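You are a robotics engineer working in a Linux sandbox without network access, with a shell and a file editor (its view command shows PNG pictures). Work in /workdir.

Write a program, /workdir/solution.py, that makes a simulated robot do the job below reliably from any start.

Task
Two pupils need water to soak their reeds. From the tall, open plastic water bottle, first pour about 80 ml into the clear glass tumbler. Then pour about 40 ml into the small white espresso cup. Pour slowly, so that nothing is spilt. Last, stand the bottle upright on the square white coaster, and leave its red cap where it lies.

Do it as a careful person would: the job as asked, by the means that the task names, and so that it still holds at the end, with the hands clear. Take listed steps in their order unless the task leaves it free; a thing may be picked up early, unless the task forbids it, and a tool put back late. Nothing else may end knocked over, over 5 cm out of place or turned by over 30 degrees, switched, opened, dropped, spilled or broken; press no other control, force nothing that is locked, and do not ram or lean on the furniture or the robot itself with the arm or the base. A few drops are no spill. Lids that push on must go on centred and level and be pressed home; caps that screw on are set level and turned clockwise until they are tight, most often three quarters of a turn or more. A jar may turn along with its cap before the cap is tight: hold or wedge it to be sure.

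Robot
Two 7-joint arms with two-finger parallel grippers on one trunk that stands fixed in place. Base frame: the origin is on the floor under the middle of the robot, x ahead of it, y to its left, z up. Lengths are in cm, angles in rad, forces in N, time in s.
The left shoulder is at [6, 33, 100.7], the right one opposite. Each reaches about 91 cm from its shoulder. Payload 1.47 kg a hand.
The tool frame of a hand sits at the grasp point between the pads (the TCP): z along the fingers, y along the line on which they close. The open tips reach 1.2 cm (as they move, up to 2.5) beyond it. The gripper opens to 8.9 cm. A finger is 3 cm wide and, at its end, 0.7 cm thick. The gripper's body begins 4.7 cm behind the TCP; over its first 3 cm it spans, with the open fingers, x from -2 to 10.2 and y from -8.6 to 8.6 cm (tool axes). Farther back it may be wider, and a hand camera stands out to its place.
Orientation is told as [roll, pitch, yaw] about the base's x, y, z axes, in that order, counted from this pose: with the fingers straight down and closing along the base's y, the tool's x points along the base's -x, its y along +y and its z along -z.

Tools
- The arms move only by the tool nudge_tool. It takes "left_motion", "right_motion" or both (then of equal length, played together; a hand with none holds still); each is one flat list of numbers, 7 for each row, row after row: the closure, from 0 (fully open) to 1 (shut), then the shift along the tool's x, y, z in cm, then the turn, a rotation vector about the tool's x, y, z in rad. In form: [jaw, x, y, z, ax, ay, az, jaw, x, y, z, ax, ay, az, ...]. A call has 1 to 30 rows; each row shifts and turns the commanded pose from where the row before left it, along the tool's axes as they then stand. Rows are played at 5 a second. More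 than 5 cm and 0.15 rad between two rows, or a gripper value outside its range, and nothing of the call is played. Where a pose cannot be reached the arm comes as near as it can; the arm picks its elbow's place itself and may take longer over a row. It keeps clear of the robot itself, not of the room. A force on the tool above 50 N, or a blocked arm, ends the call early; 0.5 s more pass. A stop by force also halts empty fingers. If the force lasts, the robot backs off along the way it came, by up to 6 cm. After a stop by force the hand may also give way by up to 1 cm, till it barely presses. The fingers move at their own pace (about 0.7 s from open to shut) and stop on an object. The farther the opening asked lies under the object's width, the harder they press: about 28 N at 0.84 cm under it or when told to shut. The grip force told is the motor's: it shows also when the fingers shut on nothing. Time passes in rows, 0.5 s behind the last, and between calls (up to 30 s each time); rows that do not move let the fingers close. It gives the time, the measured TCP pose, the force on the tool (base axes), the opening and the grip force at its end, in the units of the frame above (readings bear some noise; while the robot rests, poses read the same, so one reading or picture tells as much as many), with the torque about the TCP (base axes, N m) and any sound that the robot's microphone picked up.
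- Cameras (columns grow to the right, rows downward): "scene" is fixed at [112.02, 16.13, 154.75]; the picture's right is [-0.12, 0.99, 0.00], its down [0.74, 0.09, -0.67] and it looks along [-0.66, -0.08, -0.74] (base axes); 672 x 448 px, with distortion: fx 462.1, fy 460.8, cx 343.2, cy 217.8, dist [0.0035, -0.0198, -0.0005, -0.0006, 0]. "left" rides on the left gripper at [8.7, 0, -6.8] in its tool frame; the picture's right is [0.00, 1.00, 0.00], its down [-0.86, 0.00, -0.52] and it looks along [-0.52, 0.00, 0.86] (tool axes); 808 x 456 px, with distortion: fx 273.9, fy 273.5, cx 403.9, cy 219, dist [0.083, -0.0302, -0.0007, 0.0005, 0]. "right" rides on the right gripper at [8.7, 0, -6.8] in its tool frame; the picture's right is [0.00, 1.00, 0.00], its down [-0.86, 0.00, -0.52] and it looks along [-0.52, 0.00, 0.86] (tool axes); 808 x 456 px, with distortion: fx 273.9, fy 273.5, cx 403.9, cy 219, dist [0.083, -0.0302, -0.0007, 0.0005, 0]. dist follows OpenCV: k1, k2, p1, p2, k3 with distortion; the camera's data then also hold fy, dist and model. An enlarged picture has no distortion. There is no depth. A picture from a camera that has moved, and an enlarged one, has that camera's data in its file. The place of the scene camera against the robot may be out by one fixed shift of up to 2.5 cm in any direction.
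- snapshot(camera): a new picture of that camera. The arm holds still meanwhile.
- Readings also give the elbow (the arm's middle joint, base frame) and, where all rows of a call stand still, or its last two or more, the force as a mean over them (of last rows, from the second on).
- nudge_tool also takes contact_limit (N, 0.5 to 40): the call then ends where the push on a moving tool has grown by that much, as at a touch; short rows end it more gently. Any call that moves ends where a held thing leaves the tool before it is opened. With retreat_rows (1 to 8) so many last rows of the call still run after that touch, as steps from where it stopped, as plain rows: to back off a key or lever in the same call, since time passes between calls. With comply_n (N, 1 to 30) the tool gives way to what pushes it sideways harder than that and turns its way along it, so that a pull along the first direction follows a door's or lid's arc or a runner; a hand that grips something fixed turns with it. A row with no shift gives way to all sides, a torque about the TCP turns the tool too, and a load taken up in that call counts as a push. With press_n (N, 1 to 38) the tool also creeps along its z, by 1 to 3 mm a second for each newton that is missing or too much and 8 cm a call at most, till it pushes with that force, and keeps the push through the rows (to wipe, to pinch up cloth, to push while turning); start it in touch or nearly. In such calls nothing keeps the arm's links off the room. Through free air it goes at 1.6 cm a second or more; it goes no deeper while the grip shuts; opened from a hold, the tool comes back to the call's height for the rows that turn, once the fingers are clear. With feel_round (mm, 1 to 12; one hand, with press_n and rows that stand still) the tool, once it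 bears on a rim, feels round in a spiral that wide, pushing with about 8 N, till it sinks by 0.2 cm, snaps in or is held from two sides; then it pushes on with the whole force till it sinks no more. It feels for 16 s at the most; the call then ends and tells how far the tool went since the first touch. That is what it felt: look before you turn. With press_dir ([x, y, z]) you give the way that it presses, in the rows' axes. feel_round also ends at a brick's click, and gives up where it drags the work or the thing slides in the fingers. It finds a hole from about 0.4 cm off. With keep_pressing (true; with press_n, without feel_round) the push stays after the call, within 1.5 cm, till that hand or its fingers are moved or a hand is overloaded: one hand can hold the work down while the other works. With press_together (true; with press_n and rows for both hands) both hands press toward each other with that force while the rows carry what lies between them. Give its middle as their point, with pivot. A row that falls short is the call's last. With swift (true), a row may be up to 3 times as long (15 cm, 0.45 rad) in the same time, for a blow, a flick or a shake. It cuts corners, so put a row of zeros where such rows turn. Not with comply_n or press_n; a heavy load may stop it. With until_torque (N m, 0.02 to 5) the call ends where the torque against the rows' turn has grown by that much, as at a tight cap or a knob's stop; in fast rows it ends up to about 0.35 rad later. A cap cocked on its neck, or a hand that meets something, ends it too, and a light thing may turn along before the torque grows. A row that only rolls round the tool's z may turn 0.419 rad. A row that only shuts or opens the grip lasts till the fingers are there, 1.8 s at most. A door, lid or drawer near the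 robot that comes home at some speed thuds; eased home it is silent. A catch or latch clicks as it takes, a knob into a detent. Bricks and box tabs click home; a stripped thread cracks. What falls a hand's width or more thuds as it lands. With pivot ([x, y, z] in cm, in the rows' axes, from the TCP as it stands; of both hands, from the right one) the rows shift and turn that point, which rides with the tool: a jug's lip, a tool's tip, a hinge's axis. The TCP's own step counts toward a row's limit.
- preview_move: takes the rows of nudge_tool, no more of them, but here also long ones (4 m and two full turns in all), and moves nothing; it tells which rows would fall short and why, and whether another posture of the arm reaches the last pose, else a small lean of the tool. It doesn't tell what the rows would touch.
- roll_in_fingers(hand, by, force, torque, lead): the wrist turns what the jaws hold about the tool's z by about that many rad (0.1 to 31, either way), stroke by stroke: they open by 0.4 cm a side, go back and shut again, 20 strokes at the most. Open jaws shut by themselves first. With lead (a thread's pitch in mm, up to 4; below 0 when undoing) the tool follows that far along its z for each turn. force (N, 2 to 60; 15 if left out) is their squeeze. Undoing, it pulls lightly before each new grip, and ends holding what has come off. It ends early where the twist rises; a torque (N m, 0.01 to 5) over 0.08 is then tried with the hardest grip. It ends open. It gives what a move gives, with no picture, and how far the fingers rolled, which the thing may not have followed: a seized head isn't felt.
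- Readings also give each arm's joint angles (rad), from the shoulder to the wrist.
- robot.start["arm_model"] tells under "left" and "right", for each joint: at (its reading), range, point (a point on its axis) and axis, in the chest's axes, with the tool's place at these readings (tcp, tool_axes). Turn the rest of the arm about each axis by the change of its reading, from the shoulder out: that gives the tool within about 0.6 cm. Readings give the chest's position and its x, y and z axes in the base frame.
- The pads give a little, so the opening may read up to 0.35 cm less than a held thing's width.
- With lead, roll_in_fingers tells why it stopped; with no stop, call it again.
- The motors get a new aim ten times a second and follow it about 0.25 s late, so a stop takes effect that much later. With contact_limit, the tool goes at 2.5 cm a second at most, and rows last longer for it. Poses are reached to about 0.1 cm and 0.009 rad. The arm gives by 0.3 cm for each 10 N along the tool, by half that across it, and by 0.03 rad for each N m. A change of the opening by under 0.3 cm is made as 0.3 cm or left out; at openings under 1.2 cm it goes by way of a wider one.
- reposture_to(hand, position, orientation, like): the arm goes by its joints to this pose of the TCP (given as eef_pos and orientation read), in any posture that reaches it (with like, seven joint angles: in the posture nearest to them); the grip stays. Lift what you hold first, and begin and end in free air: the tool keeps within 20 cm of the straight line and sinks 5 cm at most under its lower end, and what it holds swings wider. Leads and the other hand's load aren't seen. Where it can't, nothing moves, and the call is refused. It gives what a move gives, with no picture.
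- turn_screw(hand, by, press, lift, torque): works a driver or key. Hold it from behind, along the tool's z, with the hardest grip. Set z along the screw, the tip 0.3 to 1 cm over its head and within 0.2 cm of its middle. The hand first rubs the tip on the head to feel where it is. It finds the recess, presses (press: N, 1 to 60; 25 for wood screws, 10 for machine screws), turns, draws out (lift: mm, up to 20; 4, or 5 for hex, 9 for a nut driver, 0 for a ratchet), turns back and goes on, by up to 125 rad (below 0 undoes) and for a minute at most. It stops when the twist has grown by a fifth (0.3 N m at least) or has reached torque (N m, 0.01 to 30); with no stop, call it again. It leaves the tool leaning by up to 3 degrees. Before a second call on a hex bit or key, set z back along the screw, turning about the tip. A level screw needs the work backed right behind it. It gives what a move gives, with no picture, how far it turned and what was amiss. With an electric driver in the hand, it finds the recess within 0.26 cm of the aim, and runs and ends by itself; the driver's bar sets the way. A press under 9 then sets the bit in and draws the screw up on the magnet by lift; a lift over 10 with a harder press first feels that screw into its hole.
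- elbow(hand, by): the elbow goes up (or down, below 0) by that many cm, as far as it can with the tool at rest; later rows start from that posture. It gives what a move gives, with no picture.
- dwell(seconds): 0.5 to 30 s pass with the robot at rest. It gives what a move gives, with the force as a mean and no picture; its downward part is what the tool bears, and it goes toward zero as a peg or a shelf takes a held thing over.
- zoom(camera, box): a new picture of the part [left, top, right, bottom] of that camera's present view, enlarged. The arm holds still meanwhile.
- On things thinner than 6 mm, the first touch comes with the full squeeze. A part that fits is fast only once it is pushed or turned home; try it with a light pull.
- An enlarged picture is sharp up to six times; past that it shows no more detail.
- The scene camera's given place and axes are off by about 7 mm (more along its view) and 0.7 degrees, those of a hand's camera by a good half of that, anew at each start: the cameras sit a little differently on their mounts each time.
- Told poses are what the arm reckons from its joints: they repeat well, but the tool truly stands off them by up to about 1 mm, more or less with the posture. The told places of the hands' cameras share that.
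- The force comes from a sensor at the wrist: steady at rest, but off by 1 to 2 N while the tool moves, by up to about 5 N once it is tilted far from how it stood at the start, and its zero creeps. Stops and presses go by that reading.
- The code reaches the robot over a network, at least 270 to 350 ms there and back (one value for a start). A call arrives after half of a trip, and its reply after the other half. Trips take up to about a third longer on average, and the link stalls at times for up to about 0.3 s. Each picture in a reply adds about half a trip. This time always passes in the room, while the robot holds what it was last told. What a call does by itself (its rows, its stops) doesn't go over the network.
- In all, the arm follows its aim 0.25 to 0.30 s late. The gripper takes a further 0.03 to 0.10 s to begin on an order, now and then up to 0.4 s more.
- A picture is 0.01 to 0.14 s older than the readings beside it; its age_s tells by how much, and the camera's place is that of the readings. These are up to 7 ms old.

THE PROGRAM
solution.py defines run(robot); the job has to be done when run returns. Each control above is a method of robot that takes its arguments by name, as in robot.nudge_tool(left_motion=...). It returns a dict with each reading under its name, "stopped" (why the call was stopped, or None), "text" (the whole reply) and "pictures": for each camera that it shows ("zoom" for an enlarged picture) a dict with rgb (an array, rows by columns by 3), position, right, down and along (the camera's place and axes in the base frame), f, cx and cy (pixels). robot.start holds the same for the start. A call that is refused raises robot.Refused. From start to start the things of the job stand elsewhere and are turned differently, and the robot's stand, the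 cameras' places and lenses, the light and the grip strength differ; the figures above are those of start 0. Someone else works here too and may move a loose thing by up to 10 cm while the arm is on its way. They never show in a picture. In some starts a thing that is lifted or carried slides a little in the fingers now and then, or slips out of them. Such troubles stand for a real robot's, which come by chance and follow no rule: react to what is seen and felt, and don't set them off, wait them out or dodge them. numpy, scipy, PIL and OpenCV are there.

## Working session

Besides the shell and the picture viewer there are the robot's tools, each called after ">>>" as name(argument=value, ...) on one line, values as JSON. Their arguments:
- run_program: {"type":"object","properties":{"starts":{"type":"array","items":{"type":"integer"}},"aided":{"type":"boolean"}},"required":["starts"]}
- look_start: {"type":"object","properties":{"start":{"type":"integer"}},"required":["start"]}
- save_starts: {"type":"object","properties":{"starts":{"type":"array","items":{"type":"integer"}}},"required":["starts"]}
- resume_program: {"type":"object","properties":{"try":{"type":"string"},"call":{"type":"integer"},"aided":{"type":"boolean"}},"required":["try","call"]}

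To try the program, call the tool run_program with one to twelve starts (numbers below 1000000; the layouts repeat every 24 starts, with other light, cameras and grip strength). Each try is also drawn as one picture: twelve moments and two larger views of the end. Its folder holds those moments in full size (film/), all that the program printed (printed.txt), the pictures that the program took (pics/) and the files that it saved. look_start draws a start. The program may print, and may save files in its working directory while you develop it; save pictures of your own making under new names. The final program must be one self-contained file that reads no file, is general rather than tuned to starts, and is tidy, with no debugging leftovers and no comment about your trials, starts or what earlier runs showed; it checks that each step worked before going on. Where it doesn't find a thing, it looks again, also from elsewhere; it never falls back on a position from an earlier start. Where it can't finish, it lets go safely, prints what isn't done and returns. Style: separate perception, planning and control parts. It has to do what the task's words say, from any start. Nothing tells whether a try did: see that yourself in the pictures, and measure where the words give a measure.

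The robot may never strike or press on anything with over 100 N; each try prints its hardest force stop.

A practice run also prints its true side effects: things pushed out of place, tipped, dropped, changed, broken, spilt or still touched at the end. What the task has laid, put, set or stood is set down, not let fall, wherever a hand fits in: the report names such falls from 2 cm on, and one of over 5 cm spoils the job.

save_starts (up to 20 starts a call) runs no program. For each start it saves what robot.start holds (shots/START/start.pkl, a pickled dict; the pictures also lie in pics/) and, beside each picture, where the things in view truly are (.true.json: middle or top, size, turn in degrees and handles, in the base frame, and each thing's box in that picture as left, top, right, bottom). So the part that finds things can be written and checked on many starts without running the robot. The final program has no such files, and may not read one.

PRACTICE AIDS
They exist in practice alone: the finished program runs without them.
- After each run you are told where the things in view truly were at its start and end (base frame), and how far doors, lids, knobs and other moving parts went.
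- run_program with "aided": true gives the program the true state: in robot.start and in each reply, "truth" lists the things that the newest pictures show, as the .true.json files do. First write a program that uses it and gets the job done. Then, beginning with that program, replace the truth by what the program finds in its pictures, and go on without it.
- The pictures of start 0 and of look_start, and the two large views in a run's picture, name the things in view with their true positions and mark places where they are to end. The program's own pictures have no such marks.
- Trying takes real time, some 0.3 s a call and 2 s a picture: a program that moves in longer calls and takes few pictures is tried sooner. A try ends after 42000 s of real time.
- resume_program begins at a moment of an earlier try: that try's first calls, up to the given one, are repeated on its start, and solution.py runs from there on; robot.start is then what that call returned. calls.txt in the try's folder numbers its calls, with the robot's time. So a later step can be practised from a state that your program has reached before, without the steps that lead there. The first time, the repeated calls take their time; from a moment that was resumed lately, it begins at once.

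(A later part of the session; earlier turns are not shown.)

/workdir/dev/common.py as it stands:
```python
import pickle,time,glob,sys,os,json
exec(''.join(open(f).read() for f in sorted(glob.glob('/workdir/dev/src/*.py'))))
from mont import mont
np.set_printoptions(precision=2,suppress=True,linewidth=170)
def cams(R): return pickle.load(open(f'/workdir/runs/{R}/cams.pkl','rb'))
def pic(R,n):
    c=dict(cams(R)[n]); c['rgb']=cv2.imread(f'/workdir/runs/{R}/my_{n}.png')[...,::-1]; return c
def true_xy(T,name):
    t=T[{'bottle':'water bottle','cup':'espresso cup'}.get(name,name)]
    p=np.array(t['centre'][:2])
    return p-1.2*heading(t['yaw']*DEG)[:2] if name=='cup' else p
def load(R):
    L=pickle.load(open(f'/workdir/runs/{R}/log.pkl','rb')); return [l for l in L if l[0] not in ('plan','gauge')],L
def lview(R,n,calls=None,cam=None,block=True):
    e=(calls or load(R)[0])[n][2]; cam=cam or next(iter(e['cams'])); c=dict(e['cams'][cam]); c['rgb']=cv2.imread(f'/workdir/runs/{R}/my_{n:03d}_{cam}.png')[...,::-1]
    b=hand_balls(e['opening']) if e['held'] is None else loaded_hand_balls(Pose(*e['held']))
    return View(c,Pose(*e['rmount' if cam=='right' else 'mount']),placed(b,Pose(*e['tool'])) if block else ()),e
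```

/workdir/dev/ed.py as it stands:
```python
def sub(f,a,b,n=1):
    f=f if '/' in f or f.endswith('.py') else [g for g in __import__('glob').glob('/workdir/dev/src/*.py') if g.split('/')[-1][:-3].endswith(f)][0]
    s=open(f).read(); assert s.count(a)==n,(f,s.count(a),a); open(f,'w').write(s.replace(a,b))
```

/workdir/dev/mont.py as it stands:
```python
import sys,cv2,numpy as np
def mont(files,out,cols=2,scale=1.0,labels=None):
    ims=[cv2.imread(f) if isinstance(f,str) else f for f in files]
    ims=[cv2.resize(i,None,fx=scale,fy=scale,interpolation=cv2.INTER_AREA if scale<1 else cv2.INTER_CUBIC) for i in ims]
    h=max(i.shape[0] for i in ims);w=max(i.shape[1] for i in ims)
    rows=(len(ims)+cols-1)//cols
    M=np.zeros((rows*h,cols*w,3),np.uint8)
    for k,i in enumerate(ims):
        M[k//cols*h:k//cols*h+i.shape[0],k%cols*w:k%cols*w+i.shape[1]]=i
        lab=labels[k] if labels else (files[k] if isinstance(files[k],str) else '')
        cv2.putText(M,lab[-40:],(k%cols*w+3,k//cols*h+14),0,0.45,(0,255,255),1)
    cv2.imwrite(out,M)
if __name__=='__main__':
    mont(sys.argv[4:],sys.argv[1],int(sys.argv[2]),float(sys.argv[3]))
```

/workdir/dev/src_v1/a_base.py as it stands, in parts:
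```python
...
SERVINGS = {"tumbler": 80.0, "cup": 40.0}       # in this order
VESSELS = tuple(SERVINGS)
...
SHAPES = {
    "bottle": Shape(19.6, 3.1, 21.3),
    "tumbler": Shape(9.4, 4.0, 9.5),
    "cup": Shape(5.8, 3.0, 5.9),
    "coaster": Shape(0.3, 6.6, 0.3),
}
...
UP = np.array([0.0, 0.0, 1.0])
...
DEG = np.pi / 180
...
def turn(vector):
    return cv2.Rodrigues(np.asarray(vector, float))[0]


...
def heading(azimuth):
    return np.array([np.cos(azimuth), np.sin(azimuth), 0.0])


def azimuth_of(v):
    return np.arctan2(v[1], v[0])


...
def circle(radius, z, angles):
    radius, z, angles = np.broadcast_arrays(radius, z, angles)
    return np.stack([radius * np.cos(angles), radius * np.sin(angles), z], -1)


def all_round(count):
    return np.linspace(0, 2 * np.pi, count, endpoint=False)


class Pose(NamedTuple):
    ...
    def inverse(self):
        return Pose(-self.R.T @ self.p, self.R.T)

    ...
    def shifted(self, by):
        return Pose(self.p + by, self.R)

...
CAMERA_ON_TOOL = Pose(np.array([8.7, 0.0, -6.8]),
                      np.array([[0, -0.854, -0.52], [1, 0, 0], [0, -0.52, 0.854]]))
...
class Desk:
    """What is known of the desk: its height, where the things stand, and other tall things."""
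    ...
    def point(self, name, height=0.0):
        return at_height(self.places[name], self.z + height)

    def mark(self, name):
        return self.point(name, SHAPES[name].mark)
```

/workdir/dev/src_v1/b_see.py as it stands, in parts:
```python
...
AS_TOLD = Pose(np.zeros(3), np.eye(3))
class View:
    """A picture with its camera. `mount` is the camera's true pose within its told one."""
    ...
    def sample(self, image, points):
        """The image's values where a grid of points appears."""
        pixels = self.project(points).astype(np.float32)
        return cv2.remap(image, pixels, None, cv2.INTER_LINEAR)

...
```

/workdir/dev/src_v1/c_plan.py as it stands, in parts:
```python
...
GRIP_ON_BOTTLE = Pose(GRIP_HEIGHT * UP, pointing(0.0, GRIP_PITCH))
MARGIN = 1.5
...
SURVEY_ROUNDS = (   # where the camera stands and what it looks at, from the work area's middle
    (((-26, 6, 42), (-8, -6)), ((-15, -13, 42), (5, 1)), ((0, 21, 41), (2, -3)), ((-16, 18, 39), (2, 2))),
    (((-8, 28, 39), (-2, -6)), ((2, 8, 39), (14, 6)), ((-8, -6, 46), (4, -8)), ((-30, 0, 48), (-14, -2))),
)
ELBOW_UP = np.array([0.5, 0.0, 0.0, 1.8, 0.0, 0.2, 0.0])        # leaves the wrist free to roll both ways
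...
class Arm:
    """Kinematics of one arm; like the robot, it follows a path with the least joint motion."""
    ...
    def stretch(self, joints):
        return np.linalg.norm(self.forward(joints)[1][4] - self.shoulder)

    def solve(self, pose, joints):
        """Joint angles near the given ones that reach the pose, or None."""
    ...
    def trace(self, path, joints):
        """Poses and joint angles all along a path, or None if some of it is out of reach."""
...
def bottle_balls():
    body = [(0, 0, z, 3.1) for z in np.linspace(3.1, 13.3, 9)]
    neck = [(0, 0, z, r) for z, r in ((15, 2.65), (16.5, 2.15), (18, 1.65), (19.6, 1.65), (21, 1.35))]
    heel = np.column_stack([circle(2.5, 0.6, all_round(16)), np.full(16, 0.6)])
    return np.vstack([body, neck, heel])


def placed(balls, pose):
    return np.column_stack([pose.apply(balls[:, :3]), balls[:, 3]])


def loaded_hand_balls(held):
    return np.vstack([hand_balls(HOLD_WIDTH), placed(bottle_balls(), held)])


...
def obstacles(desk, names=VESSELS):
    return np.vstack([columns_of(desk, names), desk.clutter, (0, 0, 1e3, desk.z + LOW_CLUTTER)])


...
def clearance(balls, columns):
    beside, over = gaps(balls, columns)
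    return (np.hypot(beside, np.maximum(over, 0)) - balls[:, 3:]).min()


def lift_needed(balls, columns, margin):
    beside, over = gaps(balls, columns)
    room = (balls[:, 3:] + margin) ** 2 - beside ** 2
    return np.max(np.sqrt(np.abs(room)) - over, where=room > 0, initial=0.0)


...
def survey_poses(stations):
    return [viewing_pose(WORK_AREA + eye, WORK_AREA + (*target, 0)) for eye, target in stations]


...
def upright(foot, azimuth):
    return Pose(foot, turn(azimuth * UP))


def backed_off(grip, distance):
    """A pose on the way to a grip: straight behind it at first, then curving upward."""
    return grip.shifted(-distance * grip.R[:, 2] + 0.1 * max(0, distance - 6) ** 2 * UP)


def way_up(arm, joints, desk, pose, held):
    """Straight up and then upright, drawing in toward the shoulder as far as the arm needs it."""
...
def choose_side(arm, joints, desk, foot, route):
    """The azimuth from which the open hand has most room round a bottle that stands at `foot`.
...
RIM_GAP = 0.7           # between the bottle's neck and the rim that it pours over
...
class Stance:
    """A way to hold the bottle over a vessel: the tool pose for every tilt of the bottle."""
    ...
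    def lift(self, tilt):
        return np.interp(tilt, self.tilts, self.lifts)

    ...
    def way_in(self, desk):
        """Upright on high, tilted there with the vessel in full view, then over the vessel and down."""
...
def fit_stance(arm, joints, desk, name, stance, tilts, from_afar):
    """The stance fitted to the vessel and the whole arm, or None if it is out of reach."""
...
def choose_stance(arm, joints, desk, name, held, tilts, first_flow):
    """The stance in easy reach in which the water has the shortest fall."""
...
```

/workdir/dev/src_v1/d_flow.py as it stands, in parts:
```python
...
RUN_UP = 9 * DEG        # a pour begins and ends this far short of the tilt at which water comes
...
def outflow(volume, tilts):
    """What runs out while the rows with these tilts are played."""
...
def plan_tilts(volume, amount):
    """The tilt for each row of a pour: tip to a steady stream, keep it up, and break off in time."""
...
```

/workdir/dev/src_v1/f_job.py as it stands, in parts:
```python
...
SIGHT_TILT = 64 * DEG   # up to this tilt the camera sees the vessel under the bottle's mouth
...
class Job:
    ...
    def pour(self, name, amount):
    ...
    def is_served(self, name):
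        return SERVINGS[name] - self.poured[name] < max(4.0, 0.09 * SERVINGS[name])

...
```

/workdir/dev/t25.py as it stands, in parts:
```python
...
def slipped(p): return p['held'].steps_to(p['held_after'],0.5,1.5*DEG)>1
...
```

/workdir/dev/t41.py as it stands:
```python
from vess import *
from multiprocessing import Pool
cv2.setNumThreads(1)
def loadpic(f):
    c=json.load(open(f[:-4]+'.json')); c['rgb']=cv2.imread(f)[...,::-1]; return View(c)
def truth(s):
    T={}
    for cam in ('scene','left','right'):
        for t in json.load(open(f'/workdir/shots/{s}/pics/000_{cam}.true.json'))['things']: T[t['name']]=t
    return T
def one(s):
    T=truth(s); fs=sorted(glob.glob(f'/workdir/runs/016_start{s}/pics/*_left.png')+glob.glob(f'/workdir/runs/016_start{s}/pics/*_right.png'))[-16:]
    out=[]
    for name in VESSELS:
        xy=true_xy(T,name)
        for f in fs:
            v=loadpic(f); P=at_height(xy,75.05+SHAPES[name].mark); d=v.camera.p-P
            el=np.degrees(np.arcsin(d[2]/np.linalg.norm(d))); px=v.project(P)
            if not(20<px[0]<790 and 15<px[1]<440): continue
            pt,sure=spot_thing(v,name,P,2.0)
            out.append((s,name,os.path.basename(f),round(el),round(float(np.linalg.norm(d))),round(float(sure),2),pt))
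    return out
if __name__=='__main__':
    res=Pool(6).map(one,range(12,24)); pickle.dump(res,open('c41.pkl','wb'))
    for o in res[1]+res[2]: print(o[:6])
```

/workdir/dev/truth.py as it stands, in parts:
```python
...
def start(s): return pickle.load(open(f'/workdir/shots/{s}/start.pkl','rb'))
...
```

```bash
cd /workdir/dev && python - <<'E'
from ed import sub
sub('b_see2','''def likeliest_pose(''','''def slipped(bottle, pivot, angle, slide):
    """The bottle's pose after it has slid along its axis and turned about the pads."""
    R = turn(angle * bottle.R[:, 1])
    return Pose(pivot + R @ (bottle.p - pivot - slide * bottle.R[:, 2]), R @ bottle.R)


def likeliest_pose(''')
sub('b_see2','''    """The pose of a bottle that may since have slid along its axis and turned about the pads, or None.
''','''    """The pose of a bottle that may have slipped since it was gripped, or None.
''')
sub('b_see2','''    turns = [turn(angle * gripped.R[:, 1]) for angle in np.arange(-38, 15, 0.5) * DEG]
    poses = [Pose(pivot + R @ (gripped.p - pivot - slide * gripped.R[:, 2]), R @ gripped.R)
             for R in turns for slide in np.arange(-0.6, 3.5, 0.07)]
''','''    poses = [slipped(gripped, pivot, angle, slide)
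             for angle in np.arange(-38, 15, 0.5) * DEG for slide in np.arange(-0.6, 4.2, 0.07)]
''')
sub('plan','''def columns_of(''','''def sagging_balls(held):
    """The room, in the tool frame, that the tilted bottle swings into if it slips in the fingers."""
    sags = [slipped(held, np.zeros(3), -angle * DEG, 1.0) for angle in (12, 24)]
    return np.vstack([placed(bottle_balls(), bottle) for bottle in sags])


def columns_of(''')
sub('plan','''        balls = placed(loaded_hand_balls(self.held), low)
''','''        balls = placed(np.vstack([loaded_hand_balls(self.held), sagging_balls(self.held)]), low)
''')
sub('plan','''    balls, lifts = loaded_hand_balls(stance.held), []
    for k, tilt in enumerate(tilts):
        body = placed(balls if wrists is None else np.vstack([balls, wrists[k]]), flat.pose(tilt))
        lifts.append(max(lift_needed(body, own, RIM_GAP), lift_needed(body, others[:-1], MARGIN),
                         lift_needed(body, others[-1:], 0.3)))
''','''    balls, sagging, lifts = loaded_hand_balls(stance.held), sagging_balls(stance.held), []
    for k, pose in enumerate(map(flat.pose, tilts)):
        body = placed(balls if wrists is None else np.vstack([balls, wrists[k]]), pose)
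        lifts.append(max(lift_needed(body, own, RIM_GAP), lift_needed(body, others[:-1], MARGIN),
                         lift_needed(placed(sagging, pose), others[:-1], RIM_GAP),
                         lift_needed(body, others[-1:], 0.3)))
''')
E
cat > t47.py <<'E'
import pickle,glob,json,sys,time
from multiprocessing import Pool
def lib(d):
    g={'__name__':'__main__'}; exec(''.join(open(f).read() for f in sorted(glob.glob(f'/workdir/dev/{d}/*.py'))),g); return g
OLD,NEW=lib('src_v1'),lib('src'); globals().update({k:v for k,v in NEW.items() if k!='__name__'})
np.set_printoptions(precision=1,suppress=True,linewidth=170); cv2.setNumThreads(1)
def truth(s):
    T={}
    for cam in ('scene','left','right'):
        for t in json.load(open(f'/workdir/shots/{s}/pics/000_{cam}.true.json'))['things']: T[t['name']]=t
    return T
def box(t,top=None):
    u=heading(t['yaw']*DEG)[:2]; v=heading(t['yaw']*DEG+np.pi/2)[:2]; a,b,_=np.array(t['size'])/2-0.5
    return np.array([[*(t['centre'][:2]+x*u+y*v),0.5,t['foot_top_z'][1]] for x in np.linspace(-a,a,12) for y in np.linspace(-b,b,12)])
def true_desk(T):
    d=Desk(75.0,{'bottle':np.array(T['water bottle']['centre'][:2]),'tumbler':np.array(T['tumbler']['centre'][:2]),'coaster':np.array(T['coaster']['centre'][:2])})
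    c=T['espresso cup']; d.places['cup']=np.array(c['centre'][:2])-1.2*heading(c['yaw']*DEG)[:2]
    s=T['cork phone stand']; u=heading(s['yaw']*DEG)[:2]; v=heading(s['yaw']*DEG+np.pi/2)[:2]
    d.clutter=np.array([[*(s['centre'][:2]+a*u+b*v),0.5,75+np.interp(b,[-2,2,4,4.1],[3,13.2,13.2,2])] for a in np.linspace(-3.3,3.3,8) for b in range(-5,6)])
    return d
def one(s):
    st=pickle.load(open(f'/workdir/shots/{s}/start.pkl','rb')); arm=Arm(st,'left'); T=truth(s); desk=true_desk(T)
    P=survey_poses(SURVEY_ROUNDS[0]); q=arm.solve(P[0].shifted(8*UP),ELBOW_UP)
    for p in P:
        S=arm.trace([p],q); q=S[-1][1] if S else q
    route=lambda g:[backed_off(g,d) for d in (17,13,10,7,4,0)]
    g=upright(desk.point('bottle'),choose_side(arm,q,desk,desk.point('bottle'),route))@GRIP_ON_BOTTLE; held=GRIP_ON_BOTTLE.inverse()
    q=arm.trace(route(g),q)[-1][1]; q=arm.trace(way_up(arm,q,desk,g,held),q)[-1][1]; line='%2d'%s
    low=np.vstack([box(T[n]) for n in ('computer mouse','glasses case','bottle cap') if n in T])
    for name,v,a in (('tumbler',V0,78),('cup',V0-80,33)):
        tl=plan_tilts(v,a); first=tl[0]; tilts=np.linspace(min(SIGHT_TILT,first-4*DEG),tl.max(),9); line+=' || '+name[0]
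        for G in (OLD,NEW):
            t0=time.time(); sc=G['choose_stance'](arm,q,desk,name,held,tilts,first+RUN_UP)
            oth=obstacles(desk,[o for o in VESSELS if o!=name])[:-1]
            cl=[min(clearance(placed(sagging_balls(held),sc.pose(t)),o) for t in tilts) for o in (oth,low)]
            line+=' | az %4.0f spin %3.0f lift %.1f str %.1f sag %4.1f low %4.1f'%(sc.azimuth/DEG,sc.spin/DEG,sc.lift(first+RUN_UP),sc.strain,*np.minimum(cl,9))
    return line+' %.1fs'%(time.time()-t0)
V0=float(sys.argv[1])
if __name__=='__main__':
    for l in Pool(2).map(one,range(24)): print(l)
E
OMP_NUM_THREADS=1 python t47.py 260
```

```text
multiprocessing.pool.RemoteTraceback: 
"""
Traceback (most recent call last):
  File "/workdir/dev/t47.py", line 29, in one
    low=np.vstack([box(T[n]) for n in ('computer mouse','glasses case','bottle cap') if n in T])
ValueError: need at least one array to concatenate
"""

The above exception was the direct cause of the following exception:

Traceback (most recent call last):
  File "/workdir/dev/t47.py", line 40, in <module>
    for l in Pool(2).map(one,range(24)): print(l)
             ~~~~~~~~~~~^^^^^^^^^^^^^^^
ValueError: need at least one array to concatenate
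```

```bash
cd /workdir/dev && python - <<'E'
from ed import sub
sub('t47.py','''    low=np.vstack([box(T[n]) for n in ('computer mouse','glasses case','bottle cap') if n in T])
''','''    low=[]
    for n in ('computer mouse','glasses case','bottle cap'):
        for k in range(24):
            U=truth(k)
            if n in U:
                low.append(box(U[n])+np.r_[np.subtract(T['cork phone stand']['centre'],U['cork phone stand']['centre'])[:2],0,0]); break
    low=np.vstack(low)
''')
E
OMP_NUM_THREADS=1 python t47.py 260
```

```text
multiprocessing.pool.RemoteTraceback: 
"""
Traceback (most recent call last):
  File "/workdir/dev/t47.py", line 22, in one
    st=pickle.load(open(f'/workdir/shots/{s}/start.pkl','rb')); arm=Arm(st,'left'); T=truth(s); desk=true_desk(T)
                                                                                                     ~~~~~~~~~^^^
  File "/workdir/dev/t47.py", line 18, in true_desk
    s=T['cork phone stand']; u=heading(s['yaw']*DEG)[:2]; v=heading(s['yaw']*DEG+np.pi/2)[:2]
      ~^^^^^^^^^^^^^^^^^^^^
KeyError: 'cork phone stand'
"""

The above exception was the direct cause of the following exception:

Traceback (most recent call last):
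  File "/workdir/dev/t47.py", line 46, in <module>
    for l in Pool(2).map(one,range(24)): print(l)
             ~~~~~~~~~~~^^^^^^^^^^^^^^^
KeyError: 'cork phone stand'
```

```bash
cd /workdir/dev && python - <<'E'
from ed import sub
sub('t47.py','''    return T
def box''','''    if 'cork phone stand' not in T:
        T['cork phone stand']=dict(centre=list(np.add(T['coaster']['centre'],[7.1,-9.9,6.5])),yaw=60.0); T['guessed']=1
    return T
def box''')
sub('t47.py',"line='%2d'%s","line='%2d'%s+('?' if 'guessed' in T else ' ')")
sub('t47.py',"if n in U:","if n in U and 'guessed' not in U:")
E
OMP_NUM_THREADS=1 python t47.py 260
```

```text
 0  || t | az  -67 spin  62 lift 1.3 str 0.0 sag  9.0 low  9.0 | az  -67 spin  62 lift 1.3 str 0.0 sag  9.0 low  9.0 || c | az -100 spin  50 lift 1.6 str 0.0 sag  6.3 low  7.6 | az -100 spin  50 lift 1.6 str 0.0 sag  6.3 low  7.6 1.3s
 1  || t | az -102 spin  50 lift 1.3 str 0.0 sag -1.1 low  9.0 | az -102 spin  62 lift 1.3 str 0.0 sag  0.7 low  9.0 || c | az  -94 spin  50 lift 1.6 str 0.0 sag  8.5 low  9.0 | az  -94 spin  50 lift 1.6 str 0.0 sag  8.5 low  9.0 1.1s
 2  || t | az -104 spin  62 lift 1.6 str 0.0 sag  0.5 low  9.0 | az -104 spin  62 lift 1.7 str 0.0 sag  0.7 low  9.0 || c | az  -93 spin  50 lift 1.6 str 0.0 sag  9.0 low  9.0 | az  -93 spin  50 lift 1.6 str 0.0 sag  9.0 low  9.0 1.1s
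 3  || t | az  -95 spin  50 lift 1.3 str 0.0 sag  8.9 low  9.0 | az  -95 spin  50 lift 1.3 str 0.0 sag  8.9 low  9.0 || c | az  -99 spin  50 lift 1.6 str 0.0 sag  5.6 low  8.5 | az  -99 spin  50 lift 1.6 str 0.0 sag  5.6 low  8.5 1.4s
 4  || t | az  -81 spin  62 lift 1.3 str 0.0 sag  8.6 low  9.0 | az  -81 spin  62 lift 1.3 str 0.0 sag  8.6 low  9.0 || c | az  -88 spin  62 lift 1.6 str 0.0 sag  2.2 low  9.0 | az  -88 spin  62 lift 1.6 str 0.0 sag  2.2 low  9.0 1.0s
 5  || t | az  -98 spin  50 lift 1.3 str 0.0 sag  9.0 low  9.0 | az  -98 spin  50 lift 1.3 str 0.0 sag  9.0 low  9.0 || c | az  -81 spin  62 lift 1.6 str 0.0 sag  9.0 low  9.0 | az  -81 spin  62 lift 1.6 str 0.0 sag  9.0 low  9.0 1.0s
 6  || t | az  -78 spin  62 lift 1.3 str 0.0 sag -1.5 low  9.0 | az  -66 spin  62 lift 1.3 str 0.0 sag  0.7 low  9.0 || c | az  -66 spin  62 lift 1.6 str 0.0 sag  9.0 low  9.0 | az  -66 spin  62 lift 1.6 str 0.0 sag  9.0 low  9.0 1.1s
 7  || t | az  -77 spin  50 lift 1.3 str 0.0 sag -1.4 low  9.0 | az  -64 spin  50 lift 1.4 str 0.0 sag  0.7 low  9.0 || c | az  -89 spin  50 lift 1.6 str 0.0 sag  9.0 low  9.0 | az  -89 spin  50 lift 1.6 str 0.0 sag  9.0 low  9.0 1.1s
 8? || t | az  -77 spin  62 lift 1.3 str 0.0 sag -1.7 low  8.9 | az  -65 spin  50 lift 1.3 str 0.0 sag  0.8 low  7.0 || c | az  -91 spin  50 lift 1.6 str 0.0 sag  9.0 low  9.0 | az  -91 spin  50 lift 1.6 str 0.0 sag  9.0 low  9.0 1.1s
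 9  || t | az   44 spin -62 lift 1.3 str 0.0 sag  9.0 low  3.5 | az   44 spin -62 lift 1.3 str 0.0 sag  9.0 low  3.5 || c | az  -93 spin  50 lift 1.6 str 0.0 sag  9.0 low  9.0 | az  -93 spin  50 lift 1.6 str 0.0 sag  9.0 low  9.0 1.2s
10  || t | az -104 spin  50 lift 1.3 str 0.0 sag -1.4 low  9.0 | az  -91 spin  62 lift 1.4 str 0.0 sag  0.7 low  9.0 || c | az  -93 spin  50 lift 1.6 str 0.0 sag  9.0 low  9.0 | az  -93 spin  50 lift 1.6 str 0.0 sag  9.0 low  9.0 1.2s
11  || t | az  -68 spin  62 lift 1.3 str 0.0 sag  8.6 low  9.0 | az  -68 spin  62 lift 1.3 str 0.0 sag  8.6 low  9.0 || c | az -100 spin  62 lift 1.6 str 0.0 sag  2.2 low  9.0 | az -100 spin  62 lift 1.6 str 0.0 sag  2.2 low  9.0 1.1s
12? || t | az  -81 spin  50 lift 1.3 str 0.0 sag -1.5 low  9.0 | az  -68 spin  50 lift 1.3 str 0.0 sag  0.7 low  9.0 || c | az  -94 spin  50 lift 1.6 str 0.0 sag  9.0 low  9.0 | az  -94 spin  50 lift 1.6 str 0.0 sag  9.0 low  9.0 1.1s
13? || t | az  -84 spin  62 lift 1.3 str 0.0 sag  9.0 low  9.0 | az  -84 spin  62 lift 1.3 str 0.0 sag  9.0 low  9.0 || c | az  -80 spin  50 lift 1.6 str 0.0 sag  3.1 low  9.0 | az  -80 spin  50 lift 1.6 str 0.0 sag  3.1 low  9.0 0.9s
14  || t | az  -94 spin  50 lift 1.3 str 0.0 sag  9.0 low  9.0 | az  -94 spin  50 lift 1.3 str 0.0 sag  9.0 low  9.0 || c | az  -71 spin  50 lift 6.5 str 0.9 sag  2.9 low  9.0 | az  -71 spin  50 lift 6.5 str 0.9 sag  2.9 low  9.0 0.8s
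15  || t | az   64 spin -50 lift 1.3 str 0.0 sag  2.4 low -1.3 | az   64 spin -50 lift 1.3 str 0.0 sag  2.4 low -1.3 || c | az  -97 spin  62 lift 1.6 str 0.0 sag  9.0 low  9.0 | az  -97 spin  62 lift 1.6 str 0.0 sag  9.0 low  9.0 1.1s
16  || t | az  -96 spin  50 lift 1.3 str 0.0 sag  6.1 low  9.0 | az  -96 spin  50 lift 1.3 str 0.0 sag  6.1 low  9.0 || c | az  -92 spin  50 lift 1.6 str 0.0 sag  9.0 low  9.0 | az  -92 spin  50 lift 1.6 str 0.0 sag  9.0 low  9.0 1.5s
17  || t | az -106 spin  62 lift 1.3 str 0.1 sag  1.6 low  9.0 | az -106 spin  62 lift 1.3 str 0.1 sag  1.6 low  9.0 || c | az  -93 spin  50 lift 1.6 str 0.0 sag  9.0 low  9.0 | az  -93 spin  50 lift 1.6 str 0.0 sag  9.0 low  9.0 1.1s
18  || t | az  -93 spin  50 lift 1.3 str 0.0 sag  9.0 low  9.0 | az  -93 spin  50 lift 1.3 str 0.0 sag  9.0 low  9.0 || c | az  -96 spin  50 lift 1.6 str 0.0 sag  9.0 low  9.0 | az  -96 spin  50 lift 1.6 str 0.0 sag  9.0 low  9.0 1.3s
19  || t | az  -88 spin  62 lift 1.3 str 0.0 sag  1.1 low  9.0 | az  -88 spin  62 lift 1.3 str 0.0 sag  1.1 low  9.0 || c | az  -68 spin  62 lift 1.6 str 0.0 sag  5.9 low  9.0 | az  -68 spin  62 lift 1.6 str 0.0 sag  5.9 low  9.0 0.9s
20  || t | az  -56 spin  62 lift 1.6 str 0.9 sag  1.5 low  9.0 | az  -56 spin  62 lift 1.6 str 0.9 sag  1.5 low  9.0 || c | az  -66 spin  62 lift 1.6 str 0.0 sag  9.0 low  9.0 | az  -66 spin  62 lift 1.6 str 0.0 sag  9.0 low  9.0 0.9s
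21  || t | az  -71 spin  62 lift 1.4 str 0.0 sag  4.1 low  9.0 | az  -71 spin  62 lift 1.4 str 0.0 sag  4.1 low  9.0 || c | az  -94 spin  62 lift 1.6 str 0.0 sag  9.0 low  9.0 | az  -94 spin  62 lift 1.6 str 0.0 sag  9.0 low  9.0 1.3s
22  || t | az  -85 spin  62 lift 1.3 str 0.0 sag  8.5 low  9.0 | az  -85 spin  62 lift 1.3 str 0.0 sag  8.5 low  9.0 || c | az  -91 spin  50 lift 1.6 str 0.0 sag  4.0 low  9.0 | az  -91 spin  50 lift 1.6 str 0.0 sag  4.0 low  9.0 0.9s
23  || t | az  -94 spin  62 lift 1.3 str 0.0 sag  9.0 low  9.0 | az  -94 spin  62 lift 1.3 str 0.0 sag  9.0 low  9.0 || c | az   76 spin -50 lift 1.6 str 0.0 sag  7.2 low  9.0 | az   76 spin -50 lift 1.6 str 0.0 sag  7.2 low  9.0 0.8s
```

```bash
cd /workdir/dev && python - <<'E'
from ed import sub
sub('job','''TRIES, REGRIPS = 4, 10
''','''LARGEST_DOSES = {"tumbler": 78.0, "cup": 33.0}      # too little can be topped up, too much stays
ENOUGH = 0.92           # share of a serving from which on it is not topped up
TRIES, POURS, REGRIPS = 4, 6, 10
''')
sub('job','''        return SERVINGS[name] - self.poured[name] < max(4.0, 0.09 * SERVINGS[name])
''','''        return self.poured[name] > ENOUGH * SERVINGS[name]
''')
sub('job','''        for _ in range(TRIES):
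            if self.is_served(name):''','''        for _ in range(POURS):
            if self.is_served(name):''')
sub('job','''            self.pour(name, wanted)
''','''            self.pour(name, min(wanted, LARGEST_DOSES[name]))
''')
E
cat > t48.py <<'E'
from common import *
for v in (90,130,200):
    for a in (3.2,5,8,12,33):
        t=plan_tilts(v,a); print(v,a,len(t),'max %.1f'%(t.max()/DEG),[round(float(outflow(v,t+b*DEG)),1) for b in (-0.8,-0.3,0,0.3,0.8)])
E
python t48.py; for v in 212 290; do OMP_NUM_THREADS=1 python t47.py $v | awk -F'|' '{print $1 $5 "|" $9}' | awk '{ if ($7>1.9 || $11<0.65 || $20>1.9 || $24<0.65) print}'; echo; done
```

```text
90 3.2 20 max 95.0 [1.4, 2.4, 3.2, 4.1, 6.0]
90 5 21 max 95.0 [2.4, 3.9, 4.9, 6.2, 8.6]
90 8 22 max 95.2 [4.3, 6.4, 8.0, 9.7, 13.0]
90 12 24 max 95.5 [6.9, 9.9, 12.0, 14.2, 18.3]
90 33 35 max 96.7 [23.3, 29.2, 32.8, 36.3, 42.2]
130 3.2 20 max 92.7 [1.3, 2.3, 3.1, 4.1, 6.1]
130 5 21 max 93.0 [2.3, 3.8, 4.9, 6.2, 8.9]
130 8 22 max 93.2 [4.1, 6.3, 8.0, 9.8, 13.3]
130 12 24 max 93.3 [6.6, 9.8, 11.9, 14.3, 18.8]
130 33 34 max 94.4 [22.4, 28.8, 32.9, 37.1, 44.2]
200 3.2 20 max 89.2 [1.2, 2.2, 3.0, 4.0, 6.2]
200 5 20 max 89.8 [2.2, 3.8, 4.9, 6.4, 9.2]
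200 8 22 max 89.9 [3.9, 6.2, 7.9, 9.8, 13.6]
200 12 23 max 90.2 [6.5, 9.7, 12.0, 14.5, 19.4]
200 33 32 max 91.1 [21.7, 28.5, 33.0, 37.5, 45.5]

14   az  -94 spin  50 lift 1.3 str 0.0 sag  9.0 low  9.0 | az  -71 spin  50 lift 6.7 str 0.9 sag  2.9 low  9.0 0.8s
Traceback (most recent call last):
  File "/workdir/dev/t47.py", line 48, in <module>
    for l in Pool(2).map(one,range(24)): print(l)
             ~~~~~~~~~~~^^^^^^^^^^^^^^^
multiprocessing.pool.MaybeEncodingError: Error sending result: '<multiprocessing.pool.ExceptionWithTraceback object at 0x7f0b126c16a0>'. Reason: 'PicklingError("Can't pickle <class '__main__.Setback'>: it's not the same object as __main__.Setback")'
```

```bash
cd /workdir/dev && python - <<'E'
from ed import sub
sub('t47.py',"""            t0=time.time(); sc=G['choose_stance'](arm,q,desk,name,held,tilts,first+RUN_UP)
""","""            t0=time.time()
            try: sc=G['choose_stance'](arm,q,desk,name,held,tilts,first+RUN_UP)
            except G['Setback'] as e: line+=' | az 0 spin 0 lift 99 str 0 sag 0 low 0'; continue
""")
E
for v in 290; do OMP_NUM_THREADS=1 python t47.py $v | awk '/lift 99|lift [2-9]/'; echo; done; grep -h "PLAN V" ../runs/0*/trace.txt | awk '$8>79{print int($6)}' | sort -n | uniq | tr '\n' ' '
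```

```text
14  || t | az  -94 spin  50 lift 1.3 str 0.0 sag  9.0 low  9.0 | az  -94 spin  50 lift 1.3 str 0.0 sag  9.0 low  9.0 || c | az  -71 spin  50 lift 6.7 str 0.9 sag  2.9 low  9.0 | az  -71 spin  50 lift 6.7 str 0.9 sag  2.9 low  9.0 0.8s

206 208 215 218 219 222 225 228 230 236 237 239 240 242 255 258 267 270 271 282 286 289 290 
```

```bash
cd /workdir/dev && for v in 200 212 230; do OMP_NUM_THREADS=1 python t47.py $v | awk '/lift 99|lift [2-9]|str 0.[5-9]|str 1/'; echo; done; python off.py 016_start14 | grep level; python - <<'E'
import sys; sys.argv=['x','200']
from t47 import *
for s in range(24):
    d=true_desk(truth(s)); print(s,{n:(p,round(float(np.linalg.norm(p-[6,33])),1)) for n,p in d.places.items() if n in VESSELS})
E
```

```text
14  || t | az  -94 spin  50 lift 1.1 str 0.0 sag  9.0 low  9.0 | az  -94 spin  50 lift 1.1 str 0.0 sag  9.0 low  9.0 || c | az  -84 spin  62 lift 7.7 str 0.2 sag  5.1 low  9.0 | az  -84 spin  62 lift 7.7 str 0.2 sag  5.1 low  9.0 0.8s
20  || t | az 0 spin 0 lift 99 str 0 sag 0 low 0 | az 0 spin 0 lift 99 str 0 sag 0 low 0 || c | az  -66 spin  62 lift 1.3 str 0.0 sag  9.0 low  9.0 | az  -66 spin  62 lift 1.3 str 0.0 sag  9.0 low  9.0 0.8s

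14  || t | az  -94 spin  50 lift 1.2 str 0.0 sag  9.0 low  9.0 | az  -94 spin  50 lift 1.2 str 0.0 sag  9.0 low  9.0 || c | az  -84 spin  62 lift 7.8 str 0.2 sag  5.1 low  9.0 | az  -84 spin  62 lift 7.8 str 0.2 sag  5.1 low  9.0 0.6s
20  || t | az 0 spin 0 lift 99 str 0 sag 0 low 0 | az 0 spin 0 lift 99 str 0 sag 0 low 0 || c | az  -66 spin  62 lift 1.4 str 0.0 sag  9.0 low  9.0 | az  -66 spin  62 lift 1.4 str 0.0 sag  9.0 low  9.0 0.8s

14  || t | az  -94 spin  50 lift 1.2 str 0.0 sag  9.0 low  9.0 | az  -94 spin  50 lift 1.2 str 0.0 sag  9.0 low  9.0 || c | az  -71 spin  50 lift 6.3 str 1.0 sag  2.9 low  9.0 | az  -71 spin  50 lift 6.3 str 1.0 sag  2.9 low  9.0 0.8s
20  || t | az 0 spin 0 lift 99 str 0 sag 0 low 0 | az 0 spin 0 lift 99 str 0 sag 0 low 0 || c | az  -66 spin  62 lift 1.4 str 0.0 sag  9.0 low  9.0 | az  -66 spin  62 lift 1.4 str 0.0 sag  9.0 low  9.0 1.1s

      053_zoom level 278.8
      057_zoom level 278.1
      065_zoom level None
      160_zoom level 278.8
      163_zoom level 278.2
      170_zoom level None
      180_zoom level 190.7
      184_zoom level 190.5
      200_zoom level 150.0
      203_zoom level 149.4
0 {'tumbler': (array([85.3, 23.5]), 79.9), 'cup': (array([69.1, 15.9]), 65.4)}
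1 {'tumbler': (array([77.1, 10.8]), 74.5), 'cup': (array([86.2, 19.8]), 81.3)}
2 {'tumbler': (array([85.3,  5.9]), 83.8), 'cup': (array([85.7, 21.2]), 80.5)}
3 {'tumbler': (array([81.5, 20.3]), 76.6), 'cup': (array([69.4, 17.3]), 65.3)}
4 {'tumbler': (array([90.9, 20.3]), 85.8), 'cup': (array([82.3, 12.3]), 79.0)}
5 {'tumbler': (array([72.7, 17.4]), 68.5), 'cup': (array([91.3, 19.9]), 86.3)}
6 {'tumbler': (array([78.4,  9. ]), 76.3), 'cup': (array([82.8, 25.5]), 77.2)}
7 {'tumbler': (array([85. ,  9.3]), 82.5), 'cup': (array([87.7, 27.3]), 81.9)}
8 {'tumbler': (array([79.9, 10.3]), 77.3), 'cup': (array([84.2, 24.4]), 78.6)}
9 {'tumbler': (array([88.5,  9.2]), 85.9), 'cup': (array([85.9, 21.7]), 80.7)}
10 {'tumbler': (array([78.4,  8.7]), 76.4), 'cup': (array([87.1, 21.5]), 81.9)}
11 {'tumbler': (array([87.8, 20.8]), 82.7), 'cup': (array([76.7, 13.8]), 73.3)}
12 {'tumbler': (array([81.9,  4.4]), 81.1), 'cup': (array([85.7, 20.2]), 80.7)}
13 {'tumbler': (array([91.1, 15.3]), 86.9), 'cup': (array([82.4,  5.2]), 81.3)}
14 {'tumbler': (array([81. , 20.9]), 76.0), 'cup': (array([91.9, 15.8]), 87.6)}
15 {'tumbler': (array([76.2,  6. ]), 75.2), 'cup': (array([78.2, 18. ]), 73.8)}
16 {'tumbler': (array([84.8, 18. ]), 80.2), 'cup': (array([72.9, 25. ]), 67.4)}
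17 {'tumbler': (array([84.5,  2.7]), 84.1), 'cup': (array([82.8, 21.6]), 77.6)}
18 {'tumbler': (array([86.7, 21.2]), 81.6), 'cup': (array([71.2, 19.8]), 66.5)}
19 {'tumbler': (array([77.5, 12.7]), 74.3), 'cup': (array([85.4, 21.7]), 80.2)}
20 {'tumbler': (array([93.4, 19.6]), 88.4), 'cup': (array([82.4, 25.3]), 76.8)}
21 {'tumbler': (array([90.2, 16.1]), 85.9), 'cup': (array([77.3, 21.7]), 72.1)}
22 {'tumbler': (array([89.7, 14.2]), 85.8), 'cup': (array([79.3,  8.2]), 77.3)}
23 {'tumbler': (array([70.9, 22.7]), 65.7), 'cup': (array([85.9, 20.7]), 80.9)}
```

```bash
cd /workdir/dev && cat > t49.py <<'E'
import sys; sys.argv=['x','200']
from t47 import *
def setup(s):
    st=pickle.load(open(f'/workdir/shots/{s}/start.pkl','rb')); arm=Arm(st,'left'); T=truth(s); desk=true_desk(T)
    P=survey_poses(SURVEY_ROUNDS[0]); q=arm.solve(P[0].shifted(8*UP),ELBOW_UP)
    for p in P:
        S=arm.trace([p],q); q=S[-1][1] if S else q
    route=lambda g:[backed_off(g,d) for d in (17,13,10,7,4,0)]
    g=upright(desk.point('bottle'),choose_side(arm,q,desk,desk.point('bottle'),route))@GRIP_ON_BOTTLE; held=GRIP_ON_BOTTLE.inverse()
    q=arm.trace(route(g),q)[-1][1]; q=arm.trace(way_up(arm,q,desk,g,held),q)[-1][1]
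    return arm,desk,q,held
if __name__=='__main__':
  for s,name,v,a in ((20,'tumbler',205,78),(14,'cup',125,33),(14,'cup',210,33)):
    arm,desk,q,held=setup(s); tl=plan_tilts(v,a); first=tl[0]; tilts=np.linspace(min(SIGHT_TILT,first-4*DEG),tl.max(),9)
    qq=q.copy(); print(s,name,v,tilts/DEG,'max stretch',max(arm.stretch(np.r_[q[:3],e,q[4:]]) for e in np.linspace(arm.low[3],arm.high[3],200)))
    straight=azimuth_of(desk.point(name)-arm.shoulder)
    for side in (1,-1):
      for spin in (40,50,56,62,68,74,80):
        line='%3d '%(side*spin)
        for swing in np.arange(-56.25,51,6.25):
            d=Stance(np.zeros(3),straight-side*(85+swing)*DEG,side*spin*DEG,held); st=fit_stance(arm,q,desk,name,d,tilts,True)
            line+='    -    ' if st is None else '%4.1f/%.1f '%(st.lift(first+RUN_UP),st.strain)
        print(line)
E
OMP_NUM_THREADS=1 python t49.py
```

```text
20 tumbler 205 [64.  67.6 71.2 74.8 78.4 82.  85.6 89.2 92.8] max stretch 64.88015888835302
 40     -        -        -        -        -        -        -        -        -        -        -        -        -        -        -        -        -        -    
 50     -        -        -        -        -        -        -        -        -        -        -        -        -        -        -        -        -        -    
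 56     -        -        -        -        -        -        -        -        -        -        -        -        -        -        -        -        -        -    
 62     -        -        -        -     1.1/0.8     -        -        -        -        -        -        -        -        -        -        -        -        -    
 68     -        -        -     2.0/0.9  2.0/0.6  2.0/0.5  2.0/0.6     -        -        -        -        -        -        -        -        -        -        -    
 74     -        -        -     2.9/0.7  2.9/0.4  2.9/0.2  2.9/0.3  2.9/0.5  2.8/1.4     -        -        -        -        -        -        -        -        -    
 80     -        -        -     3.7/0.6  3.7/0.3  3.7/0.1  3.7/0.1  3.7/0.2  3.6/0.6     -        -        -        -        -        -        -        -        -    
-40     -        -        -        -        -        -        -        -        -        -        -        -        -        -        -        -        -        -    
-50     -        -        -        -        -        -        -        -        -        -        -        -        -        -        -        -        -        -    
-56     -        -        -        -        -        -     1.1/1.9  1.1/2.0     -        -        -        -        -        -        -        -        -        -    
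-62     -        -        -        -        -        -        -        -     1.1/2.0     -        -        -        -        -        -        -        -        -    
-68     -        -        -        -        -        -        -        -        -        -        -        -        -        -        -        -        -        -    
-74     -        -        -        -        -        -        -        -        -        -        -        -        -        -        -        -        -        -    
-80     -        -        -        -        -        -        -        -        -        -        -        -        -        -        -        -        -        -    
14 cup 125 [64.  67.8 71.7 75.5 79.3 83.2 87.  90.8 94.7] max stretch 64.88168509248638
 40     -        -        -        -        -        -        -        -        -        -        -        -        -        -        -        -        -        -    
 50     -        -        -        -        -        -        -        -        -        -        -        -        -        -        -        -        -        -    
 56     -        -        -        -     6.9/0.8  6.8/0.6  6.8/0.6  6.8/0.7  6.8/0.8     -        -        -        -        -        -        -        -        -    
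 62     -        -        -        -     7.8/0.6  7.8/0.3  7.8/0.2  7.8/0.2  7.7/0.5  7.4/0.9     -        -        -        -        -        -        -        -    
 68     -        -        -        -        -        -     8.7/0.1  8.7/0.0  8.7/0.2  8.2/0.6     -        -        -        -        -        -        -        -    
 74     -        -        -        -        -        -        -     9.6/0.4  9.5/0.3  9.0/0.5  7.7/0.9     -        -        -        -        -        -        -    
 80     -        -        -        -        -        -        -        -    10.3/0.9  9.7/0.9  8.7/1.2     -        -        -        -        -        -        -    
-40     -        -        -        -        -        -        -        -        -        -        -        -        -        -        -        -        -        -    
-50     -        -        -        -        -        -        -        -        -        -        -        -        -        -        -        -        -        -    
-56     -        -        -        -        -     6.2/0.8     -        -        -        -        -        -        -        -        -        -        -        -    
-62     -        -        -     7.8/1.0  7.7/0.6  7.1/0.5  5.3/0.6     -        -        -        -        -        -        -        -        -        -        -    
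-68     -        -        -     8.7/0.7  8.6/0.4  7.9/0.2  6.4/0.3  4.5/0.5     -        -        -        -        -        -        -        -        -        -    
-74     -        -        -     9.6/0.5  9.4/0.2  8.7/0.0  7.4/0.0  5.6/0.2  4.5/0.6     -        -        -        -        -        -        -        -        -    
-80     -        -        -    10.4/0.4 10.2/0.0  9.3/0.0  8.4/0.0  6.8/0.0  5.7/0.3  3.8/0.8     -        -        -        -        -        -        -        -    
14 cup 210 [64.  67.3 70.6 74.  77.3 80.6 83.9 87.3 90.6] max stretch 64.88168509248638
 40     -        -        -        -        -        -        -        -        -        -        -        -        -        -        -        -        -        -    
 50     -        -        -        -        -     6.7/0.9     -        -        -        -        -        -        -        -        -        -        -        -    
 56     -        -        -        -     7.5/0.7  7.3/0.5  7.3/0.5  7.3/0.6  7.3/0.8     -        -        -        -        -        -        -        -        -    
 62     -        -        -        -     8.3/0.5  8.3/0.2  8.3/0.1  8.3/0.2  8.3/0.5  7.9/0.9     -        -        -        -        -        -        -        -    
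 68     -        -        -        -        -        -     9.2/0.0  9.2/0.0  9.2/0.1  8.8/0.6     -        -        -        -        -        -        -        -    
 74     -        -        -        -        -        -        -    10.1/0.4 10.1/0.3  9.6/0.5  8.4/0.9     -        -        -        -        -        -        -    
 80     -        -        -        -        -        -        -        -    10.9/0.9 10.4/0.9  9.3/1.2     -        -        -        -        -        -        -    
-40     -        -        -        -        -        -        -        -        -        -        -        -        -        -        -        -        -        -    
-50     -        -        -        -        -        -        -        -        -        -        -        -        -        -        -        -        -        -    
-56     -        -        -        -     7.3/0.8  6.7/0.7     -        -        -        -        -        -        -        -        -        -        -        -    
-62     -        -        -     8.3/0.7  8.2/0.5  7.7/0.4  5.9/0.5     -        -        -        -        -        -        -        -        -        -        -    
-68     -        -        -     9.2/0.5  9.1/0.2  8.5/0.1  6.9/0.2  5.0/0.5     -        -        -        -        -        -        -        -        -        -    
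-74     -        -        -    10.1/0.4 10.0/0.0  9.3/0.0  8.0/0.0  6.2/0.1  4.8/0.6     -        -        -        -        -        -        -        -        -    
-80     -        -        -    10.9/0.3 10.8/0.0 10.0/0.0  9.0/0.0  7.3/0.0  6.1/0.2  4.0/0.8     -        -        -        -        -        -        -        -    
```

```bash
cd /workdir/dev && python - <<'E'
from ed import sub
sub('plan','''            for spin in (50 * DEG, 62 * DEG):
''','''            for spin in np.array([50, 62, 68, 74]) * DEG:
''')
E
cat > t50.py <<'E'
from t49 import *
def share(pose,held,desk,name):
    cam=pose@CAMERA_ON_TOOL
    v=View(dict(rgb=np.zeros((456,808,3)),position=cam.p,right=cam.R[:,0],down=cam.R[:,1],along=cam.R[:,2],f=273.9,cx=403.9,cy=219,dist=[0.083,-0.0302,0,0,0]),AS_TOLD,placed(loaded_hand_balls(held),pose))
    d=cam.p-desk.mark(name)
    return '%.2f(%2.0f)'%(v.sample(v.clear,desk.mark(name)+circle(SHAPES[name].radius,0,all_round(36)[None])).mean(),np.arcsin(d[2]/np.linalg.norm(d))/DEG)
def one(s):
    arm,desk,q,held0=setup(s); out=[]
    for V in (200,245,295):
      for hn,held in (('ok',held0),('slip',slipped(held0,np.zeros(3),-5.9*DEG,1.2))):
        line='%2d %d %-4s'%(s,V,hn); flag=False
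        for name,v,a in (('tumbler',V,78),('tumbler',V-72,8),('cup',V-80,33),('cup',V-113,7)):
            tl=plan_tilts(v,a); first=tl[0]; tilts=np.linspace(min(SIGHT_TILT,first-4*DEG),tl.max(),9)
            try: sc=choose_stance(arm,q,desk,name,held,tilts,first+RUN_UP)
            except Setback: line+=' | NONE'; flag=True; continue
            way=sc.way_in(desk); flag|=abs(sc.spin)>63*DEG or sc.lift(first+RUN_UP)>3
            line+=' | %s %4.0f/%3.0f l%.1f s%.1f %s %s'%(name[0],sc.azimuth/DEG,sc.spin/DEG,sc.lift(first+RUN_UP),sc.strain,share(way[1],held,desk,name),share(way[3],held,desk,name))
        if flag or (s in(0,6) and V==245): out.append(line)
    return out
if __name__=='__main__':
    for o in Pool(2).map(one,range(24)):
        for l in o: print(l)
E
time OMP_NUM_THREADS=1 python t50.py
```

```text
Still running in the background as job /tmp/bash_jobs.1000/8c5eb773d695 (pid 7480).
```

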